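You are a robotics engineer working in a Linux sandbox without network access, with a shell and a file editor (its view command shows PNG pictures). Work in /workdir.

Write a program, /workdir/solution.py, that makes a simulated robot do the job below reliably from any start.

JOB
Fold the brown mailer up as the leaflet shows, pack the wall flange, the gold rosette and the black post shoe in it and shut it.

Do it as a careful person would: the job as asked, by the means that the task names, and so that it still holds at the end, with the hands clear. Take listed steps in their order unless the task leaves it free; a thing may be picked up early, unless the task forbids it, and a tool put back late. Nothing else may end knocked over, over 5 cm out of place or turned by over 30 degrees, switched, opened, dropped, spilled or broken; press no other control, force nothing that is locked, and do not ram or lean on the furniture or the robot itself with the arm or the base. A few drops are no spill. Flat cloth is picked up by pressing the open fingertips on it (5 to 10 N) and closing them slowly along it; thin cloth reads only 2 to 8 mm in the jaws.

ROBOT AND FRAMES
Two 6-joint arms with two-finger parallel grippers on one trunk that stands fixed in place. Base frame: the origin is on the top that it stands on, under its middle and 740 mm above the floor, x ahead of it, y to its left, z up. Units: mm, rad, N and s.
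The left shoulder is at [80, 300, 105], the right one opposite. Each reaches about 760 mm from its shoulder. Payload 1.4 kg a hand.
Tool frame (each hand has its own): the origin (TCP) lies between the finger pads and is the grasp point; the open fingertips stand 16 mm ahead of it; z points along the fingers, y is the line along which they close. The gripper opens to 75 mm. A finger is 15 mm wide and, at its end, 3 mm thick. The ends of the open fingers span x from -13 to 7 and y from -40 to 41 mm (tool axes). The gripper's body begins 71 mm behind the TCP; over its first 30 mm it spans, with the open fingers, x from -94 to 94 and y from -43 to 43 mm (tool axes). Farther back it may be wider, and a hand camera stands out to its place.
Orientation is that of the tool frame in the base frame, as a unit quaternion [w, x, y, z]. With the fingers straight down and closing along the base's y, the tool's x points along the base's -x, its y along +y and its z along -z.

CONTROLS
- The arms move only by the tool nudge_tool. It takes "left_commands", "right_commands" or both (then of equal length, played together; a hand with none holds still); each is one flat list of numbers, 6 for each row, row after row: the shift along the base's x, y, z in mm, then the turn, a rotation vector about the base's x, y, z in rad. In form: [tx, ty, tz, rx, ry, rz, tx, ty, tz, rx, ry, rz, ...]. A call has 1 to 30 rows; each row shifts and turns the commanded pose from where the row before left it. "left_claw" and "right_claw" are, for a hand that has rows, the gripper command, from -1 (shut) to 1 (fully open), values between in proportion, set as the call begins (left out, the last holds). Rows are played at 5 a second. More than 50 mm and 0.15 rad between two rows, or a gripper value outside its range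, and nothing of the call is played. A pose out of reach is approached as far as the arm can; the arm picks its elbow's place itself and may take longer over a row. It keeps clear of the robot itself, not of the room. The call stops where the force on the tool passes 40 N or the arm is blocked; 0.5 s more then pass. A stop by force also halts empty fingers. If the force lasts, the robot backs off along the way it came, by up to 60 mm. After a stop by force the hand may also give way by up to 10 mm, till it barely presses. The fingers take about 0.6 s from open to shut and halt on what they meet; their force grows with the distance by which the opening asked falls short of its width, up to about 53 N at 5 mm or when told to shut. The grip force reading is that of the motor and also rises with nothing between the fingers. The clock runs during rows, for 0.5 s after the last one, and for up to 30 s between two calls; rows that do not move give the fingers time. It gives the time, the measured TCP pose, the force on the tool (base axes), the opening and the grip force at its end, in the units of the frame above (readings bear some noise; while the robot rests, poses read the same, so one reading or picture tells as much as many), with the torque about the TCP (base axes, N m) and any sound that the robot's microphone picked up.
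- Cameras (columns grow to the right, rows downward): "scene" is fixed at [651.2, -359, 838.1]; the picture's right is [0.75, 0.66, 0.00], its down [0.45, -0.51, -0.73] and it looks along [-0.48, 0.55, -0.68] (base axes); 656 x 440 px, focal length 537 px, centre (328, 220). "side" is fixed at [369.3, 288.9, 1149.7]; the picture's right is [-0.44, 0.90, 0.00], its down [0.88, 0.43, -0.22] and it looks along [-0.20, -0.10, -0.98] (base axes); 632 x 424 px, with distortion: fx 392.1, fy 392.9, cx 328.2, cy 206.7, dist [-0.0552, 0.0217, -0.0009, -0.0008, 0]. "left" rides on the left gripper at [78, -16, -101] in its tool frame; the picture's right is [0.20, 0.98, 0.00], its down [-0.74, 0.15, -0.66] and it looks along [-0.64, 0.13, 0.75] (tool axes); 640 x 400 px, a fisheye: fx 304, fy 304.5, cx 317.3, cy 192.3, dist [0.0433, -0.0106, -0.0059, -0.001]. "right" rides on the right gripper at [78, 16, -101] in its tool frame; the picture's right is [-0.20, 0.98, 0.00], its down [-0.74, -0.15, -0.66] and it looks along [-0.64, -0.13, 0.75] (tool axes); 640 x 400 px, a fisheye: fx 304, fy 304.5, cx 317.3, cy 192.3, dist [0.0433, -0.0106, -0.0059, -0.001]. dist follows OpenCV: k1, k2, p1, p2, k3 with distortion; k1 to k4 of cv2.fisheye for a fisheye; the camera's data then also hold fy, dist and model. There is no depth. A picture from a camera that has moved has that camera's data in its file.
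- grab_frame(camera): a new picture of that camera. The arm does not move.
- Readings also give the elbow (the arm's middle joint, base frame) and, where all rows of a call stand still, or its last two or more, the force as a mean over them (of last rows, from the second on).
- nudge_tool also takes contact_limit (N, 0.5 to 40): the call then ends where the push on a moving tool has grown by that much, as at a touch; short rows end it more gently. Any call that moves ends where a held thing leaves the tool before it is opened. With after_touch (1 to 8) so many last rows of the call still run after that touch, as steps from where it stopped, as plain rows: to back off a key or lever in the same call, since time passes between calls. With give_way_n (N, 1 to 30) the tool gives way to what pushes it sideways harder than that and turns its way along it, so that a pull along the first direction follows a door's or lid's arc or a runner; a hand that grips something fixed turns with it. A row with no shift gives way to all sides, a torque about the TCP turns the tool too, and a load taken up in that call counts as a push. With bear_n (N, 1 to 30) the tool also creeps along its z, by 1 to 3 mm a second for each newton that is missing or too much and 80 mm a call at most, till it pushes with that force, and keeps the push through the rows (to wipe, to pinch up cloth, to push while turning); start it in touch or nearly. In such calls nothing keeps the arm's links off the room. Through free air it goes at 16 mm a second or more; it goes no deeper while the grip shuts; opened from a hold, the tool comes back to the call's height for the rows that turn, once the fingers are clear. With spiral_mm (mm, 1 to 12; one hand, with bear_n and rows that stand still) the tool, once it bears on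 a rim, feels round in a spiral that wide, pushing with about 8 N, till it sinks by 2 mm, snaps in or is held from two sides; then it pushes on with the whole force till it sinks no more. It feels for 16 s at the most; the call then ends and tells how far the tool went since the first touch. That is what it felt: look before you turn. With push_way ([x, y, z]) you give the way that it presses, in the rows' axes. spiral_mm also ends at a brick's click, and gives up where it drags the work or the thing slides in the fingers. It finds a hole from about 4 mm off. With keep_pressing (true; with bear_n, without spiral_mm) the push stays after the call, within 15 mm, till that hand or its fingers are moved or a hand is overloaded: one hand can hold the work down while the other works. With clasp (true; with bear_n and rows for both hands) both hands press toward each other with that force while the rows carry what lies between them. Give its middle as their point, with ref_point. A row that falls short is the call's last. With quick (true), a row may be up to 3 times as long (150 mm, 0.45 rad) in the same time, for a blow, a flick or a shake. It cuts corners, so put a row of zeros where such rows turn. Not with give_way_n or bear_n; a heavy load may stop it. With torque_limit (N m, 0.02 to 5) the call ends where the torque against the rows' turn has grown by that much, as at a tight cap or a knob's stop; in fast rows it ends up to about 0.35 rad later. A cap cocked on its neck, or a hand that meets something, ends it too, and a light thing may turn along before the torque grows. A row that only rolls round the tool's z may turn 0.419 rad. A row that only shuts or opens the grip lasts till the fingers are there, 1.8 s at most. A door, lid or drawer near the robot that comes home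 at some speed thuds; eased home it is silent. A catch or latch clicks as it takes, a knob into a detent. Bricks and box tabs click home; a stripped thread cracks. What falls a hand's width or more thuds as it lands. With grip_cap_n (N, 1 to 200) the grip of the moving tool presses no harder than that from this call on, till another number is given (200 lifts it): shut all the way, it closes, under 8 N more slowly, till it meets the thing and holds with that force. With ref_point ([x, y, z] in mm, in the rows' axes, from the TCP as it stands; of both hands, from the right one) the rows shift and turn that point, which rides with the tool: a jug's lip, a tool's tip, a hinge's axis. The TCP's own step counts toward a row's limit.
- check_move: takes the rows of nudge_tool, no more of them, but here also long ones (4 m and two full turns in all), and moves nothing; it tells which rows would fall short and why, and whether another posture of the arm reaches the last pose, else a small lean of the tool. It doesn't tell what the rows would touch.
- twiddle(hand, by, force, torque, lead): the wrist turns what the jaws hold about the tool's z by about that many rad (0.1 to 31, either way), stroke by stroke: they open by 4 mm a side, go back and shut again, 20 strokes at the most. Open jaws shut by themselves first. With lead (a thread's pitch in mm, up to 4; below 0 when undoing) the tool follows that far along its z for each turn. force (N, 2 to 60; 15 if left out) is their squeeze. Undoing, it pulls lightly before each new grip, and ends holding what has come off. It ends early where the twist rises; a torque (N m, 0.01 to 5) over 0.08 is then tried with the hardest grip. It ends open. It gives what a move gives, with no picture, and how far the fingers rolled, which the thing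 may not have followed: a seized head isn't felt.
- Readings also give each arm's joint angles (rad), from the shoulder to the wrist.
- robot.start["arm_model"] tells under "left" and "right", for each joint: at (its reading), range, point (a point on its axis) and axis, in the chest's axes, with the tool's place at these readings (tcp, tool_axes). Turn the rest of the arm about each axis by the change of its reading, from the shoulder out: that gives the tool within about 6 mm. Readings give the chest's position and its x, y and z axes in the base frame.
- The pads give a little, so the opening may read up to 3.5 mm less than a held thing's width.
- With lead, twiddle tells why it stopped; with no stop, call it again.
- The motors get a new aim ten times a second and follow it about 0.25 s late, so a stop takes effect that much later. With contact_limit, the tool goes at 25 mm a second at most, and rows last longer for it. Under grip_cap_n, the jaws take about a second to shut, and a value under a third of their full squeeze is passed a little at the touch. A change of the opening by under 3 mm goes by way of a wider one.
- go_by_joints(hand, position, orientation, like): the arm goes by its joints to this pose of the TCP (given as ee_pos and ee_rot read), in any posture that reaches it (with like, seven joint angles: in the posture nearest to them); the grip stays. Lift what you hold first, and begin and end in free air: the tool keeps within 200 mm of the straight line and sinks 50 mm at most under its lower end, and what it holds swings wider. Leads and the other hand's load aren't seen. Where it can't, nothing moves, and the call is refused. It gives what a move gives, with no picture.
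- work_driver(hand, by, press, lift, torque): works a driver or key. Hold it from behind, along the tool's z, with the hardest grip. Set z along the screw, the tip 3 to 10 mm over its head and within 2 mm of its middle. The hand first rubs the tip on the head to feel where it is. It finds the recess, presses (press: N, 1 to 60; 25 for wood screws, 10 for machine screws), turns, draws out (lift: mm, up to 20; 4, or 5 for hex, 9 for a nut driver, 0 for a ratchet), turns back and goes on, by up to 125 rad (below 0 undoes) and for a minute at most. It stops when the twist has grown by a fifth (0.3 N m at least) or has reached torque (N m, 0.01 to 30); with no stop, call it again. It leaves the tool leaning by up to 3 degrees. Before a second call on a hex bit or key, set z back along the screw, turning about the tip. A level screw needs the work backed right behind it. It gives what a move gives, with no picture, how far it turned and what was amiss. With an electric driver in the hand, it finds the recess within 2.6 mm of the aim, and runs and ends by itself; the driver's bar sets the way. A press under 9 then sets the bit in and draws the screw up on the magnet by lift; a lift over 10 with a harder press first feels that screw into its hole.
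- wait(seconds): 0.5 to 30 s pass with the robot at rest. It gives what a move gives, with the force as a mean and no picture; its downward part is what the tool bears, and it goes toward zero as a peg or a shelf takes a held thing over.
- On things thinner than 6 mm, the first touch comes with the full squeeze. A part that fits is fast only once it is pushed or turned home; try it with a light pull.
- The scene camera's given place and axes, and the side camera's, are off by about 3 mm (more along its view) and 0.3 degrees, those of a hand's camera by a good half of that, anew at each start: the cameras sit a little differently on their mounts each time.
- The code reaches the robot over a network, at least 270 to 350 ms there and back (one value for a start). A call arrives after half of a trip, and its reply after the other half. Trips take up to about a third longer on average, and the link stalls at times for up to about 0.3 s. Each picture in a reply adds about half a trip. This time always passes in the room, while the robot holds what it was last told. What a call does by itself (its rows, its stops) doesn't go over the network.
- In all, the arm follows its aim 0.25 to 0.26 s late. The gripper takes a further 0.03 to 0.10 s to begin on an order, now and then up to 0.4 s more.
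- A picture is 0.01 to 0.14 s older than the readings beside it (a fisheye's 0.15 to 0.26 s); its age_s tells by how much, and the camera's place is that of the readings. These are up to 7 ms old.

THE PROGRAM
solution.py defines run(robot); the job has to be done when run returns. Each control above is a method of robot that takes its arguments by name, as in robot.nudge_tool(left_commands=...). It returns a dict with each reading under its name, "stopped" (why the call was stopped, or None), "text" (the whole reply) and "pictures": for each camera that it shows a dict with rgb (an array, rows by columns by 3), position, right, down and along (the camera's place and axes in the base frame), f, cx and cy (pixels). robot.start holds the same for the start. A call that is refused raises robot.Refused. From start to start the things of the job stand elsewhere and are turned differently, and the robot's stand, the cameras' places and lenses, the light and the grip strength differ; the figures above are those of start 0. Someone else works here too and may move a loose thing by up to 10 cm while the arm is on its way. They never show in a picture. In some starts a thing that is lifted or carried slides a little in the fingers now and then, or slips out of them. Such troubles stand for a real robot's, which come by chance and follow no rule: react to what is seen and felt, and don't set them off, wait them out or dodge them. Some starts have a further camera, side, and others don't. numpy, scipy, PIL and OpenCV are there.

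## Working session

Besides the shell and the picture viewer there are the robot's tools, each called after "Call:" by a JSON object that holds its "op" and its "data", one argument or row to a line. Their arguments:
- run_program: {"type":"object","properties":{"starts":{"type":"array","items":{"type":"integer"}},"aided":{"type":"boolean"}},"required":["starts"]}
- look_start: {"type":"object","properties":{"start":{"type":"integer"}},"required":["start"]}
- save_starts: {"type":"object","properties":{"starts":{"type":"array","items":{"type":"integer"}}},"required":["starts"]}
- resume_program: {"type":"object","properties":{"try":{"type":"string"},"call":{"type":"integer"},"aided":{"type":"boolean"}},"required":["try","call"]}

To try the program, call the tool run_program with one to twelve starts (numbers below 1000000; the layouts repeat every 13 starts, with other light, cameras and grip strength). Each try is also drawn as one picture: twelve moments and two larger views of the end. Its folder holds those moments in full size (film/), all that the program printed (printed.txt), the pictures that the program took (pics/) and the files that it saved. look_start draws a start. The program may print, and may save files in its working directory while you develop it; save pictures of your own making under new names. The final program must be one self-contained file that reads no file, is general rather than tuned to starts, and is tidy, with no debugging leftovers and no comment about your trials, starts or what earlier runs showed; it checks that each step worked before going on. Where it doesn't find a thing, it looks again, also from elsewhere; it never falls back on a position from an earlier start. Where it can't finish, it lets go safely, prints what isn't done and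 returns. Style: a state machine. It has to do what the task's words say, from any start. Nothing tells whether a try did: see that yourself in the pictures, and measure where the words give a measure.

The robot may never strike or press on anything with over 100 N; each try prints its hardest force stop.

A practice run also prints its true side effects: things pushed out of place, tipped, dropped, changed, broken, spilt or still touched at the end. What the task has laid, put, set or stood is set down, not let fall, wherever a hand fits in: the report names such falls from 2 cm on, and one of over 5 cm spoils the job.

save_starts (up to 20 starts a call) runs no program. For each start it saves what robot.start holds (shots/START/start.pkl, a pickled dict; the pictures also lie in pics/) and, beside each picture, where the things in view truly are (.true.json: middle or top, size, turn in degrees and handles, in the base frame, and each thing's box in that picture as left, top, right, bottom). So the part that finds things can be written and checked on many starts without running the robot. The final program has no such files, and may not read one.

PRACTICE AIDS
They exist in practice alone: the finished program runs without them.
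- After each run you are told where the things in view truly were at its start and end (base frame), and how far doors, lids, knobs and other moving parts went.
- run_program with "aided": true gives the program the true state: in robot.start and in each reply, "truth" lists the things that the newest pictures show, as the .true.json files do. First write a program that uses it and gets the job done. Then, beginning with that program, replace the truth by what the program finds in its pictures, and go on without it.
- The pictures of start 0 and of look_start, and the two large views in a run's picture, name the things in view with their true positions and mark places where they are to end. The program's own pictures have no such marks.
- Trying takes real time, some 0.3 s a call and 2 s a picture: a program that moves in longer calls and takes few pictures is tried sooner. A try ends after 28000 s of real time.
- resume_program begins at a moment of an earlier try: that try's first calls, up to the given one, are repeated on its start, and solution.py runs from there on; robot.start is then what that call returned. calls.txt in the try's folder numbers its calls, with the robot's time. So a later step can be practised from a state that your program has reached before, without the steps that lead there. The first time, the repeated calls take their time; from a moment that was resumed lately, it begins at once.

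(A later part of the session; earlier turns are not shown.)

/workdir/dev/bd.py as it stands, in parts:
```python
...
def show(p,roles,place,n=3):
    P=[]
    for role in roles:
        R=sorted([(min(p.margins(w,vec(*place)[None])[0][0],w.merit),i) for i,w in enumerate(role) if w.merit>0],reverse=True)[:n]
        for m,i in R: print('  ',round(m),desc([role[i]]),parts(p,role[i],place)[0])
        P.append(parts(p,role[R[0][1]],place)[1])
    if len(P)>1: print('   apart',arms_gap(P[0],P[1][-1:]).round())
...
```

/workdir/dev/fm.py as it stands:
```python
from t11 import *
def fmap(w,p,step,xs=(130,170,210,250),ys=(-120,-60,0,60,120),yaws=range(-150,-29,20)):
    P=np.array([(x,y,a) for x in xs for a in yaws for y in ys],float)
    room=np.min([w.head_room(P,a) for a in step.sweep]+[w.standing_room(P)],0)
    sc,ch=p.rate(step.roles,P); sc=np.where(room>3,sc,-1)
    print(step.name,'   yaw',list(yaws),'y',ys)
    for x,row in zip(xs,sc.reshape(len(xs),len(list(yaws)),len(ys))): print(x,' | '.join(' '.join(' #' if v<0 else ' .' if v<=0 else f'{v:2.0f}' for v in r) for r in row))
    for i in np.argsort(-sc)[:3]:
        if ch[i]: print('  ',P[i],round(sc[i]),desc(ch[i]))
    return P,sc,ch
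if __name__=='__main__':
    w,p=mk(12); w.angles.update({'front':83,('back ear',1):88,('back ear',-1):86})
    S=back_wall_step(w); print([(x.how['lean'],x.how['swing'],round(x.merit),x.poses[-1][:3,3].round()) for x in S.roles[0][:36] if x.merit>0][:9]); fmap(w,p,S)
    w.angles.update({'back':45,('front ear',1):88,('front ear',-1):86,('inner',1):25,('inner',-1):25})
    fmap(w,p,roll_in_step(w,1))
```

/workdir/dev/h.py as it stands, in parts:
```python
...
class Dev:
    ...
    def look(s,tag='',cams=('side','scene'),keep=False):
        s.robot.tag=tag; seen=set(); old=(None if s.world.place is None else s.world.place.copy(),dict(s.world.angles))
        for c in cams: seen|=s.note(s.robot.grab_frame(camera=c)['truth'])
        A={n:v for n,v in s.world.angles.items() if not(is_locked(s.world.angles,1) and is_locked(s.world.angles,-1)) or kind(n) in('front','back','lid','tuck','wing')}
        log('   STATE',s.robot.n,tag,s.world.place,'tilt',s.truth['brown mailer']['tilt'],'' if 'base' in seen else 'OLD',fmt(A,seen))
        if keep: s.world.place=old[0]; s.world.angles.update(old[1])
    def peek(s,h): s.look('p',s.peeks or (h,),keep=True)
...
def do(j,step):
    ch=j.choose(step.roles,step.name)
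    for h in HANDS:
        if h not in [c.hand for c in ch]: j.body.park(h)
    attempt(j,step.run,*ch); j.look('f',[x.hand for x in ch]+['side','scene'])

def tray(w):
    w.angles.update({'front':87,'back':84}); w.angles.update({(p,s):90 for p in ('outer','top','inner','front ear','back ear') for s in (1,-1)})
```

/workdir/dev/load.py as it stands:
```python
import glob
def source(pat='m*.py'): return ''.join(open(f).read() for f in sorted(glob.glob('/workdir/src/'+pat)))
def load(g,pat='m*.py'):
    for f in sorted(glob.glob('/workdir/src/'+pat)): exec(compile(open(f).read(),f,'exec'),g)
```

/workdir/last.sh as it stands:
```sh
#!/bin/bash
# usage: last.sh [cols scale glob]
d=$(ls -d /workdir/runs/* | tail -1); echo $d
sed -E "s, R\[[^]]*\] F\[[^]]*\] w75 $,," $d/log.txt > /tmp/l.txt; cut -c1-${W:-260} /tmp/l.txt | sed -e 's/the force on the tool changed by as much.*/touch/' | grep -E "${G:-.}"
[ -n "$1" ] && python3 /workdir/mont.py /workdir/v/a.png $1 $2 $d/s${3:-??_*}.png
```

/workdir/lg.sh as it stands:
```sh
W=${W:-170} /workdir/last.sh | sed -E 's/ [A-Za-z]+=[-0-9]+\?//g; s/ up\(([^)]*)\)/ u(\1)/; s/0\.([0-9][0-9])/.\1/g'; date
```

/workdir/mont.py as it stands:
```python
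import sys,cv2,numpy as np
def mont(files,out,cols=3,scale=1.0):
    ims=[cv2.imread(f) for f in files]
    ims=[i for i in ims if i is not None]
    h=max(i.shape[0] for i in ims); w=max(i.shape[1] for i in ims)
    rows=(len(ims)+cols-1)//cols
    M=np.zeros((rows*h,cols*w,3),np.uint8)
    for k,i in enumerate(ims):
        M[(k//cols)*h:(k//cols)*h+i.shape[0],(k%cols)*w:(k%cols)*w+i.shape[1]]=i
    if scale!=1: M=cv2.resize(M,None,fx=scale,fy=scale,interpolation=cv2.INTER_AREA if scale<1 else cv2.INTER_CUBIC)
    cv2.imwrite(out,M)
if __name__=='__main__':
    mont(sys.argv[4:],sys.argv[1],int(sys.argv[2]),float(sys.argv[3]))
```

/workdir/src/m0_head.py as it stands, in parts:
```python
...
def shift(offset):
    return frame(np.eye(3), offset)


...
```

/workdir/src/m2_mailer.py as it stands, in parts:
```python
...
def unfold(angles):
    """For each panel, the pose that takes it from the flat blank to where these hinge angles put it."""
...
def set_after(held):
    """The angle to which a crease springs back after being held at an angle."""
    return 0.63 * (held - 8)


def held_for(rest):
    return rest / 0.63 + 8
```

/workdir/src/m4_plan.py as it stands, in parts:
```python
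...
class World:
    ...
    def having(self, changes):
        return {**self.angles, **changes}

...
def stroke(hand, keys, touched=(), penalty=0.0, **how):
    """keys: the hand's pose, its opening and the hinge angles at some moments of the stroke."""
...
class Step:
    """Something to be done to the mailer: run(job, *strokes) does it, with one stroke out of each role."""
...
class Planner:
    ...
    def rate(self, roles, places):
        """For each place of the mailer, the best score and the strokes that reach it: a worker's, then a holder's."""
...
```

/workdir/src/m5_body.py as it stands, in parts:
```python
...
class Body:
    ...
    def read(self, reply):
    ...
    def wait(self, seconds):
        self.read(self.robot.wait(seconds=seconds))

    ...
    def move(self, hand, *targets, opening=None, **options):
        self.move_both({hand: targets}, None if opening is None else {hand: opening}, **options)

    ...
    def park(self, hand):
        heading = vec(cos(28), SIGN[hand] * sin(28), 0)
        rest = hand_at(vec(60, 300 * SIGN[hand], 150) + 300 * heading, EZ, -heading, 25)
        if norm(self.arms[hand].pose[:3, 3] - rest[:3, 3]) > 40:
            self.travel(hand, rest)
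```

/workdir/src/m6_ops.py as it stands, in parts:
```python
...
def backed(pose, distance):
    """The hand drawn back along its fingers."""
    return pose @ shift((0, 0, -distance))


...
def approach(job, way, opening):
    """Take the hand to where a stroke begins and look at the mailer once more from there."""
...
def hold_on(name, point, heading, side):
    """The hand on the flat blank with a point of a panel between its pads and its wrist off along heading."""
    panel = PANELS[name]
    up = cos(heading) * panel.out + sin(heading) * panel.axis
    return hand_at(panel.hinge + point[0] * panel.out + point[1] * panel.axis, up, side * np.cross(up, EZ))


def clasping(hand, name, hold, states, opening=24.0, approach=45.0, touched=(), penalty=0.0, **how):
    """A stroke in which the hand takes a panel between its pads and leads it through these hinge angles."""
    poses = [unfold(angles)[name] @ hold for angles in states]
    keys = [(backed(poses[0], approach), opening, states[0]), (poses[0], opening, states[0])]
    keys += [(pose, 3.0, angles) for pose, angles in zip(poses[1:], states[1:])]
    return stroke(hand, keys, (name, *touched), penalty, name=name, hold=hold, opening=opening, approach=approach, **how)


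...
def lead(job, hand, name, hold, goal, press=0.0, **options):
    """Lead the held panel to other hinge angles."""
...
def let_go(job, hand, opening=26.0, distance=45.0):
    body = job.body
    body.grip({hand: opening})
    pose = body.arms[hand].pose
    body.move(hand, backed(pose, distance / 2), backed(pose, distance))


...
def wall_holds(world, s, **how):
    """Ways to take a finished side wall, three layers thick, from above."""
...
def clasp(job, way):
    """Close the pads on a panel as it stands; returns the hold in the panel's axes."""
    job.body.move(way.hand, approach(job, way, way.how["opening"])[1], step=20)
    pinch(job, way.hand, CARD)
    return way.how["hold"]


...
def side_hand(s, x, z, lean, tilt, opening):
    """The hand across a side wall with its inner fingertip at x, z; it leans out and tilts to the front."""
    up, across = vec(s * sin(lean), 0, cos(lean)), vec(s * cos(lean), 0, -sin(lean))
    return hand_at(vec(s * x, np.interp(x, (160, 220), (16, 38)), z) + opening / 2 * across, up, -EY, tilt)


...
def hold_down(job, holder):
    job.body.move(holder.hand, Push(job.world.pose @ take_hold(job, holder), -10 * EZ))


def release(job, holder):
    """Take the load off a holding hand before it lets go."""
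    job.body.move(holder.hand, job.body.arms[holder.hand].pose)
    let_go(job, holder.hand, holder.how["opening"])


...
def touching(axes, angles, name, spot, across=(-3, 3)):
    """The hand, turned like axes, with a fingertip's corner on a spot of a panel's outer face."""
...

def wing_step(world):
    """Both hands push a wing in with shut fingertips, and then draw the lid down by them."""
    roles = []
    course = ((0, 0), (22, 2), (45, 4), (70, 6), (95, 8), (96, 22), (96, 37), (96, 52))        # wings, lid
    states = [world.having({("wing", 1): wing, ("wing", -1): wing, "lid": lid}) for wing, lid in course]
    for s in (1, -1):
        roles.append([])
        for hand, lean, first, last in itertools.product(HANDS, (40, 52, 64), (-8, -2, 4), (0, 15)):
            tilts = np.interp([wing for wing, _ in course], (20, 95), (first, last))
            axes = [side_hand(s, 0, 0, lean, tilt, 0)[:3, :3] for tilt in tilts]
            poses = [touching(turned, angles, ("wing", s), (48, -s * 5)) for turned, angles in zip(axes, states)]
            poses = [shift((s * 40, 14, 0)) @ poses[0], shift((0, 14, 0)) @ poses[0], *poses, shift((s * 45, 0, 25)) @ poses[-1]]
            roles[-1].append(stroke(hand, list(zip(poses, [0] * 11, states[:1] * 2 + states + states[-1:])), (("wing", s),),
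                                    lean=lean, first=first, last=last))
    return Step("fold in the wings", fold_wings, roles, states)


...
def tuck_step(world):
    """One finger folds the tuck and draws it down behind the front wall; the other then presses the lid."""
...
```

Call:
{"op": "resume_program", "data": {
  "try": "065_start12",
  "call": 537,
  "aided": true
}}

```text
start 12: the program ran to its end; ended at 1158 s after 29 calls; force stops 0; side effects: fittings box front is still touched; picture: runs/066_start12/film.png
truly, at the start (base frame, mm): brown mailer middle [132.0, -75.0, 2.0], turned -97.0 degrees; wall flange middle [171.0, -455.0, 24.0], turned -122.0 degrees; brown mailer inside top [136.0, -76.0, 3.0], turned -97.0 degrees; gold rosette middle [243.0, -500.0, 24.0], turned -122.0 degrees; black post shoe middle [315.0, -545.0, 23.0], turned -122.0 degrees; order board middle [243.0, -500.0, 8.0], turned -122.0 degrees; brown mailer left lid wing middle [326.0, 16.0, 2.0], turned to 0.0 degrees (shut 90.0, open 0.0); brown mailer left inner wall middle [157.0, 134.0, 2.0], turned to 0.0 degrees (shut 90.0, open 0.0); brown mailer left back ear middle [236.0, 33.0, 2.0], turned to 0.0 degrees (shut 90.0, open 0.0); brown mailer left wall top middle [152.0, 96.0, 2.0], turned to 0.0 degrees (shut 90.0, open 0.0); brown mailer left outer wall middle [148.0, 58.0, 2.0], turned to -0.0 degrees (shut 90.0, open 0.0); brown mailer right inner wall middle [108.0, -285.0, 2.0], turned to 0.0 degrees (shut 90.0, open 0.0); brown mailer right wall top middle [112.0, -247.0, 2.0], turned to 0.0 degrees (shut 90.0, open 0.0); brown mailer lid middle [314.0, -97.0, 2.0], turned to -0.0 degrees (shut 90.0, open 0.0); brown mailer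 tuck flap middle [400.0, -107.0, 2.0], turned to -0.0 degrees (shut 90.0, open 0.0); leaflet middle [540.0, -106.0, 133.0], turned -89.0 degrees
truly, at the end (base frame, mm): brown mailer middle [111.0, 3.0, 2.0], turned -86.0 degrees; wall flange middle [133.0, -41.0, 12.0], turned -133.0 degrees; brown mailer inside top [115.0, 3.0, 3.0], turned -86.0 degrees; gold rosette middle [138.0, 50.0, 12.0], turned -30.0 degrees; black post shoe middle [103.0, 2.0, 11.0], turned -29.0 degrees; brown mailer left lid wing middle [171.0, 120.0, 127.0], turned to 1.5 degrees (shut 90.0, open 0.0); brown mailer right lid wing middle [185.0, -106.0, 127.0], turned to 1.5 degrees (shut 90.0, open 0.0); brown mailer left back ear middle [140.0, 100.0, 38.0], turned to 89.5 degrees (shut 90.0, open 0.0); brown mailer left wall top middle [105.0, 98.0, 73.0], turned to 90.1 degrees (shut 90.0, open 0.0); brown mailer right back ear middle [151.0, -90.0, 38.0], turned to 89.5 degrees (shut 90.0, open 0.0); brown mailer right wall top middle [117.0, -92.0, 73.0], turned to 89.0 degrees (shut 90.0, open 0.0); brown mailer left outer wall middle [105.0, 101.0, 37.0], turned to 89.6 degrees (shut 90.0, open 0.0); brown mailer left inner wall middle [105.0, 94.0, 38.0], turned to 89.4 degrees (shut 90.0, open 0.0); brown mailer right outer wall middle [117.0, -96.0, 37.0], turned to 89.6 degrees (shut 90.0, open 0.0); brown mailer right inner wall middle [116.0, -89.0, 38.0], turned to 90.5 degrees (shut 90.0, open 0.0); brown mailer lid middle [179.0, 7.0, 127.0], turned to 1.4 degrees (shut 90.0, open 0.0)
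truly, parts that move: brown mailer left lid wing turns from 90 (shut) to 0 (open) degrees: 0 at the start, 0 to 3.2 on the way, 1.5 at the end; brown mailer left inner wall turns from 90 (shut) to 0 (open) degrees: 0 at the start, 0 to 89.4 on the way, 89.4 at the end; brown mailer left back ear turns from 90 (shut) to 0 (open) degrees: 0 at the start, 0 to 89.5 on the way, 89.5 at the end; brown mailer left wall top turns from 90 (shut) to 0 (open) degrees: 0 at the start, 0 to 90.1 on the way, 90.1 at the end; brown mailer left outer wall turns from 90 (shut) to 0 (open) degrees: -0 at the start, -0 to 89.6 on the way, 89.6 at the end; brown mailer right inner wall turns from 90 (shut) to 0 (open) degrees: 0 at the start, 0 to 90.5 on the way, 90.5 at the end; brown mailer right wall top turns from 90 (shut) to 0 (open) degrees: 0 at the start, 0 to 89 on the way, 89 at the end; brown mailer lid turns from 90 (shut) to 0 (open) degrees: -0 at the start, -0.3 to 4.5 on the way, 1.4 at the end
```

```bash
cd /workdir; W=200 ./lg.sh; d=$(ls -d runs/* | tail -1); python3 mont.py v/a.png 4 0.55 $(ls $d/*scene_[pf].png)
```

```text
/workdir/runs/066_start12
   STATE 2 a [221.   7. -87.] tilt 0  back=84
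   WAY fold in the wings [29.4] right m25 lean=40 first=4 last=15 [136.  94. 142.] | left m25 lean=40 first=4 last=15 [-136.   94.  142.] 0.2s
3 R (178,94,144.2)(178,94,144.1) u(.63,-.08,.77) F(1,1,1) w0.1 g44 
   STATE 4 c [221.   7. -87.] tilt 0  front=87 back=84
6 L (-177,96,141.3)(-177,96,141.3) u(-.64,-.08,.77) F(-0,1,1) w0.0 g41 
   STATE 7 c [221.   7. -87.] tilt 0  back=84
9 L (-135,62,142.1)(-135,62,142.1) u(-.64,-.08,.76) F(1,1,1) w0.0 g41 R (135,63,144.2)(135,63,144.1) up(.64,-.08,.76) F(1,1,1) w0.1 g44 
   STATE 11 p [207.   6. -86.] tilt 0  back=84 lid=3 Rw=2 Lw=3
12 L (-126,43,142.8)(-126,43,142.8) u(-.64,-.14,.76) F(-1,0,1) w0.0 g41 R (125,45,144.2)(125,45,144.2) up(.64,-.14,.75) F(2,2,0) w0.1 g43 
   STATE 14 p [187.   7. -86.] tilt 0  back=84 lid=3 Rw=2 Lw=2
15 L (-88,19,141.2)(-88,19,141.2) u(-.62,-.26,.74) F(1,1,1) w0.0 g41 R (87,20,142.7)(87,20,142.6) up(.62,-.27,.74) F(0,1,-0) w0.1 g44 
   STATE 17 p [153.   5. -86.] tilt 0  back=84 lid=3 Rw=2 Lw=2
18 L (-87,3,125.8)(-87,3,125.8) u(-.63,-.26,.74) F(-1,2,1) w0.0 g41 R (86,4,127.9)(86,4,127.8) up(.63,-.27,.73) F(0,1,1) w0.1 g43 
   STATE 20 p [133.   4. -86.] tilt 0  back=84 lid=4 Rw=2 Lw=2
21 L (-86,-14,86.1)(-86,-14,86.1) u(-.62,-.26,.74) F(-1,2,-0) w0.0 g41 R (85,-13,89.5)(85,-13,89.5) up(.62,-.27,.74) F(-0,1,1) w0.1 g44 
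   STATE 23 p [111.   3. -86.] tilt 0  back=84 lid=4 Rw=3 Lw=3
25 L (-131,-16,107.9)(-131,-16,107.9) u(-.62,-.26,.74) F(1,2,-0) w0.0 g41 R (130,-14,109.6)(130,-14,109.5) up(.62,-.26,.74) F(-1,-2,0) w0.1 g43 
   STATE 29 f [111.   3. -86.] tilt 0  back=84 lid=1 Rw=2 Lw=2
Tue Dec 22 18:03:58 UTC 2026
```

```bash
cd /workdir; python3 - <<'E'
s=open('src/m6_ops.py').read()
a=s.index("def wing_step"); 
s=s[:a]+'''def tuck_step(world, last=104):
    """Take the tuck flap by its side and fold it over."""
    ways = []
    states = [world.having({"tuck": a}) for a in np.linspace(world.angles["tuck"], last, 5)]
    for hand, s, side, heading, lid in itertools.product(HANDS, (1, -1), (1, -1), (70, 80, 90), (0, -8)):
        hold = hold_on("tuck", (32, s * 56), s * heading, side)
        course = states[:1] + [{**angles, "lid": angles["lid"] + lid} for angles in states[1:]]
        ways.append(clasping(hand, "tuck", hold, course, penalty=-lid / 2, last=last, heading=heading, lid=course[-1]["lid"]))
    return Step("fold the tuck flap", fold_tuck, [ways], states)


def fold_tuck(job, way):
    hold, last, lid = clasp(job, way), way.how["last"], job.world.angles["lid"]
    lead(job, way.hand, "tuck", hold, {"tuck": last, "lid": way.how["lid"]}, press=4)
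    job.peek(way.hand)
    job.body.wait(4)
    lead(job, way.hand, "tuck", hold, {"tuck": set_after(last), "lid": lid}, press=2)
    let_go(job, way.hand)


def wing_step(world, s, rest):
    """While one hand holds the tray, the other pushes a wing round with its shut fingertips."""
    name, ways = ("wing", s), []
    course = np.linspace(world.angles[name], held_for(rest), 7)
    states = [world.having({name: wing}) for wing in course]
    for hand, lean, first, last in itertools.product(HANDS, (40, 52, 64), (-4, 4), (30, 45)):
        axes = [side_hand(s, 0, 0, lean, tilt, 0)[:3, :3] for tilt in np.interp(course, (30, 150), (first, last))]
        poses = [touching(turned, angles, name, (48, s * 2)) for turned, angles in zip(axes, states)]
        out = -unfold(states[0])[name][:3, 2]
        keys = [(backed(shift(14 * out) @ poses[0], 45), 0, states[0]), (shift(14 * out) @ poses[0], 0, states[0])]
        keys += zip(poses, [0] * 7, states)
        ways.append(stroke(hand, keys, (name,), name=name, lean=lean, first=first, last=last, course=course))
    return Step("fold in a wing", fold_wing, [ways, wall_holds(world, -s)], states)


def fold_wing(job, way, holder):
    body, hand, course = job.body, way.hand, way.how["course"]
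    hold_down(job, holder)
    poses = approach(job, way, 0)
    body.move(hand, *poses[1:5], step=14)
    job.peek(hand)
    body.move(hand, *poses[5:], step=14)
    body.wait(4)
    job.peek(hand)
    back = [pose for pose, wing in zip(poses[2:], course) if wing > 70][::-1]
    body.move(hand, *back, backed(back[-1], 50), step=20)
    job.world.angles[way.how["name"]] = set_after(course[-1])
    release(job, holder)
'''
open('src/m6_ops.py','w').write(s)
E
cd dev; cat > t25.py <<'E'
from bd import *
w,p=mk(12); tray(w); w.place=vec(222,5,-88)
S=tuck_step(w); print(p.rate(S.roles,w.place[None])[0]); show(p,S.roles,w.place,3)
w.angles['tuck']=60
for s in (1,-1):
    S=wing_step(w,s,91); print(p.rate(S.roles,w.place[None])[0]); show(p,S.roles,w.place,3); w.angles['wing',s]=91
E
python3 t25.py | cut -c1-170
```

```text
[7.9]
   7 left m12 tuck last=104 heading=90 lid=-8 [-56.  79. 213.] J5@0=2 slack=2 
   5 right m21 tuck last=104 heading=80 lid=-8 [ 56.  79. 213.] J3@5=6 slack=2 
   5 right m12 tuck last=104 heading=90 lid=-8 [ 56.  79. 213.] J5@0=2 slack=2 
[26.8]
   25 right m25 Rw lean=64 first=4 last=30 [136.  93. 133.] J4@0=17 slack=15 
   24 right m25 Rw lean=64 first=4 last=45 [136.  93. 133.] J3@8=13 slack=8 
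   18 right m18 Rw lean=52 first=4 last=45 [136.  93. 133.] J4@0=18 slack=18 
   23 right m23  [-95. -15.  44.] J4@0=21 slack=21 pole=39@0p16
   23 left m23  [-95. -15.  44.] J4@0=27 slack=27 pole=49@0p8 foot=38@1p8
   23 right m23  [-95.  10.  44.] J4@0=23 slack=23 pole=57@0p16
   apart [-39. -44. -44. -46. -46. -42. -37. -32. -34.]
[7.5]
   25 left m25 Lw lean=64 first=4 last=30 [-136.   93.  133.] J4@0=17 slack=12 upper=54@0p8
   20 left m25 Lw lean=64 first=4 last=45 [-136.   93.  133.] J3@8=12 slack=7 upper=54@0p8
   18 left m18 Lw lean=52 first=4 last=45 [-136.   93.  133.] J4@0=18 slack=16 
   6 right m6  [95. 10. 44.] J3@1=35 slack=33 pole=55@0p8 foot=30@0p8
   6 left m6  [95. 10. 44.] J4@0=24 slack=24 pole=25@0p16
   3 right m3  [95. 10. 44.] J6@1=5 slack=5 foot=56@1p2
   apart [173. 139. 131. 117.  99.  79.  58.  35.  34.]
```

```bash
cd /workdir; cat > solution.py <<'E'
import sys; sys.path.insert(0,'/workdir/dev')
from h import *
@guarded
def run(j):
    j.look('a',('side','scene')); j.peeks=('side','scene')
    w=j.world; tray(w)
    do(j,tuck_step(w,98))
    for s in (1,-1): do(j,wing_step(w,s,91))
    j.body.park(LEFT);j.body.park(RIGHT)
    j.look('parked')
E
```

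```text
(no output)
```

Call:
{"op": "resume_program", "data": {
  "try": "065_start12",
  "call": 537,
  "aided": true
}}

```text
start 12: the program ran to its end; ended at 1223 s after 55 calls; force stops 1, the hardest at 48 N; side effects: none; picture: runs/067_start12/film.png
truly, at the start (base frame, mm): brown mailer middle [132.0, -75.0, 2.0], turned -97.0 degrees; wall flange middle [171.0, -455.0, 24.0], turned -122.0 degrees; brown mailer inside top [136.0, -76.0, 3.0], turned -97.0 degrees; gold rosette middle [243.0, -500.0, 24.0], turned -122.0 degrees; black post shoe middle [315.0, -545.0, 23.0], turned -122.0 degrees; order board middle [243.0, -500.0, 8.0], turned -122.0 degrees; brown mailer left lid wing middle [326.0, 16.0, 2.0], turned to 0.0 degrees (shut 90.0, open 0.0); brown mailer left inner wall middle [157.0, 134.0, 2.0], turned to 0.0 degrees (shut 90.0, open 0.0); brown mailer left back ear middle [236.0, 33.0, 2.0], turned to 0.0 degrees (shut 90.0, open 0.0); brown mailer left wall top middle [152.0, 96.0, 2.0], turned to 0.0 degrees (shut 90.0, open 0.0); brown mailer left outer wall middle [148.0, 58.0, 2.0], turned to -0.0 degrees (shut 90.0, open 0.0); brown mailer right inner wall middle [108.0, -285.0, 2.0], turned to 0.0 degrees (shut 90.0, open 0.0); brown mailer right wall top middle [112.0, -247.0, 2.0], turned to 0.0 degrees (shut 90.0, open 0.0); brown mailer lid middle [314.0, -97.0, 2.0], turned to -0.0 degrees (shut 90.0, open 0.0); brown mailer tuck flap middle [400.0, -107.0, 2.0], turned to -0.0 degrees (shut 90.0, open 0.0); leaflet middle [540.0, -106.0, 133.0], turned -89.0 degrees
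truly, at the end (base frame, mm): brown mailer middle [201.0, 90.0, 2.0], turned -104.0 degrees; wall flange middle [209.0, 37.0, 12.0], turned -148.0 degrees; brown mailer inside top [205.0, 89.0, 3.0], turned -104.0 degrees; gold rosette middle [238.0, 125.0, 12.0], turned -47.0 degrees; black post shoe middle [191.0, 90.0, 11.0], turned -47.0 degrees; brown mailer left wall top middle [225.0, 182.0, 72.0], turned to 93.2 degrees (shut 90.0, open 0.0); brown mailer left front ear middle [193.0, 190.0, 37.0], turned to 89.5 degrees (shut 90.0, open 0.0); brown mailer left outer wall middle [226.0, 185.0, 37.0], turned to 89.6 degrees (shut 90.0, open 0.0); brown mailer left inner wall middle [224.0, 178.0, 37.0], turned to 86.2 degrees (shut 90.0, open 0.0); brown mailer left back ear middle [256.0, 174.0, 36.0], turned to 89.5 degrees (shut 90.0, open 0.0); brown mailer right lid wing middle [220.0, -31.0, 127.0], turned to 14.9 degrees (shut 90.0, open 0.0); brown mailer right wall top middle [178.0, -2.0, 73.0], turned to 88.5 degrees (shut 90.0, open 0.0); brown mailer left lid wing middle [284.0, 186.0, 127.0], turned to -1.4 degrees (shut 90.0, open 0.0); brown mailer front wall middle [145.0, 105.0, 37.0], turned to 86.6 degrees (shut 90.0, open 0.0); brown mailer right outer wall middle [177.0, -6.0, 37.0], turned to 89.6 degrees (shut 90.0, open 0.0); brown mailer right front ear middle [145.0, 6.0, 37.0], turned to 89.5 degrees (shut 90.0, open 0.0)
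truly, parts that move: brown mailer left lid wing turns from 90 (shut) to 0 (open) degrees: 0 at the start, -1.4 to 0.4 on the way, -1.4 at the end; brown mailer left inner wall turns from 90 (shut) to 0 (open) degrees: 0 at the start, 0 to 90.3 on the way, 86.2 at the end; brown mailer left back ear turns from 90 (shut) to 0 (open) degrees: 0 at the start, 0 to 90 on the way, 89.5 at the end; brown mailer left wall top turns from 90 (shut) to 0 (open) degrees: 0 at the start, 0 to 93.2 on the way, 93.2 at the end; brown mailer left outer wall turns from 90 (shut) to 0 (open) degrees: -0 at the start, -0 to 90.3 on the way, 89.6 at the end; brown mailer right inner wall turns from 90 (shut) to 0 (open) degrees: 0 at the start, 0 to 91 on the way, 91 at the end; brown mailer right wall top turns from 90 (shut) to 0 (open) degrees: 0 at the start, 0 to 89 on the way, 88.5 at the end; brown mailer lid turns from 90 (shut) to 0 (open) degrees: -0 at the start, -0.3 to 16.7 on the way, 5.7 at the end
```

```bash
cd /workdir; W=150 ./lg.sh; d=$(ls -d runs/* | tail -1); python3 mont.py v/a.png 3 0.7 $(ls $d/*scene_[pf].png)
```

```text
/workdir/runs/067_start12
   STATE 2 a [221.   7. -87.] tilt 0  back=84
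   WAY fold the tuck flap [17.] right m21 tuck last=98 heading=80 lid=-8 [ 56.  79. 213.] 0.0s
3 R (99,71,222.3)(99,95,219.5) u(.99,.01,.17) F(1,1,-0) w24.5 g0 
4 R (100,66,222.6)(100,90,220.0) u(.99,.02,.17) F(-0,1,0) w24.5 g0 
   STATE 5 c [221.   7. -87.] tilt 0  front=87 back=84
7 R (56,66,216.4)(56,90,213.9) u(.99,.03,.17) F(2,2,2) w24.5 g0 
8 R (56,77,214.0)(56,79,213.7) u(.98,.02,.17) F(-1,1,-0) w2.4 g20 
9 R (56,77,214.0)(56,79,213.7) u(.98,.02,.17) F(0,1,1) w2.3 g56 
10 R (56,52,179.4)(56,52,181.4) u(.99,-.15,.03) F(-0,-1,5) w2.0 g57 
   STATE 12 p [221.   6. -85.] tilt 6  front=87 back=84 lid=3 tuck=92
14 R (56,46,200.0)(56,47,201.5) u(.99,-.12,.12) F(0,-1,0) w2.0 g58 
15 R (57,40,185.6)(57,57,205.2) u(.98,-.13,.13) F(-0,-0,-0) w25.9 g0 
16 R (101,32,191.6)(101,49,211.3) u(.98,-.13,.13) F(-1,-1,-1) w25.9 g0 
   STATE 19 f [220.   7. -86.] tilt 0  front=87 back=84 tuck=53
   WAY fold in a wing [26.7] right m25 Rw lean=64 first=4 last=30 [136.  93. 133.] | left m23  [-95. -15.  44.] 0.1s
20 L (-114,-41,81.6)(-78,-41,81.6) u(-.00,-.57,.82) F(-0,-0,2) w36.1 g0 
   STATE 21 c [220.   7. -86.] tilt 0  front=87 back=84 tuck=53
23 L (-113,-14,45.7)(-76,-14,45.8) u(-.00,-.57,.82) F(1,-2,1) w36.1 g0 
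24 L (-99,-14,43.3)(-90,-14,43.3) u(.00,-.57,.82) F(0,-1,0) w8.9 g33 
25 L (-99,-14,43.3)(-90,-14,43.3) u(.00,-.57,.82) F(-1,-1,0) w8.8 g39 
26 L (-99,-16,42.2)(-91,-16,42.1) u(.00,-.56,.83) F(-2,-0,9) w8.8 g40 
27 R (176,88,155.1)(176,88,155.1) u(.90,-.07,.43) F(-1,-1,-1) w0.0 g43 
   STATE 28 c [220.   8. -86.] tilt 0  front=87 back=84
30 R (123,50,139.9)(123,50,139.9) u(.89,-.18,.43) F(1,3,1) w0.0 g43 
   STATE 32 p [219.   7. -86.] tilt 0  front=87 back=85 Rw=22
33 R (51,58,147.0)(51,58,147.0) u(.75,-.57,.34) F(6,2,2) w0.0 g43 
   STATE 36 p [220.  22. -85.] tilt 0  front=87 back=91 lid=17 tuck=42 Rw=31
37 R (146,18,160.2)(146,18,160.2) u(.87,-.25,.42) F(-1,-1,-1) w0.0 g43 
38 L (-108,-14,43.5)(-99,-14,43.1) u(.03,-.57,.82) F(-0,-0,-1) w9.1 g35 
39 L (-121,-14,43.9)(-85,-14,42.5) u(.03,-.57,.82) F(-0,0,0) w36.2 g0 
40 L (-121,-38,77.1)(-84,-38,75.5) u(.03,-.56,.82) F(-0,2,-0) w36.2 g0 
   STATE 44 f [215.  16. -88.] tilt 0  front=87 back=91 lid=6 Rw=15
   WAY fold in a wing [21.5] left m20 Lw lean=64 first=4 last=30 [-135.   70.  138.] | right m19  [95. 10. 44.] 0.1s
45 R (70,-38,105.6)(106,-36,101.5) u(.12,-.76,.64) F(0,1,1) w35.9 g0 
46 R (70,-38,105.6)(106,-36,101.5) u(.12,-.76,.64) F(-0,1,1) w35.9 g0 {'right hand out of reach, approached as far as the arm can': 'row 1 (row 1:
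   SETBACK the arm was stopped on its way 
47 R (65,-38,104.8)(111,-36,99.7) u(.12,-.76,.64) F(-0,-0,0) w45.9 g0 
48 R (65,-71,134.3)(110,-68,129.1) u(.12,-.77,.62) F(2,2,-2) w45.9 g0 
   STATE 52 f [215.  16. -88.] tilt 0  front=87 lid=6 Rw=15
53 L (-207,-34,75.6)(-173,-22,73.7) u(.05,.01,1.00) F(-0,0,2) w36.2 g0 {'stopped': 'stopped in row 9 (left hand): the force on the tool passed its 
STOP Setback('the arm was stopped on its way') [('h.py', 77), ('solution.py', 9), ('m5_body.py', 136), ('m5_body.py', 122)]
   STATE 55 stop [ 201.   90. -104.] tilt 0  front=87 Rw=15 Lw=-1
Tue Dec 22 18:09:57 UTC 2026
```

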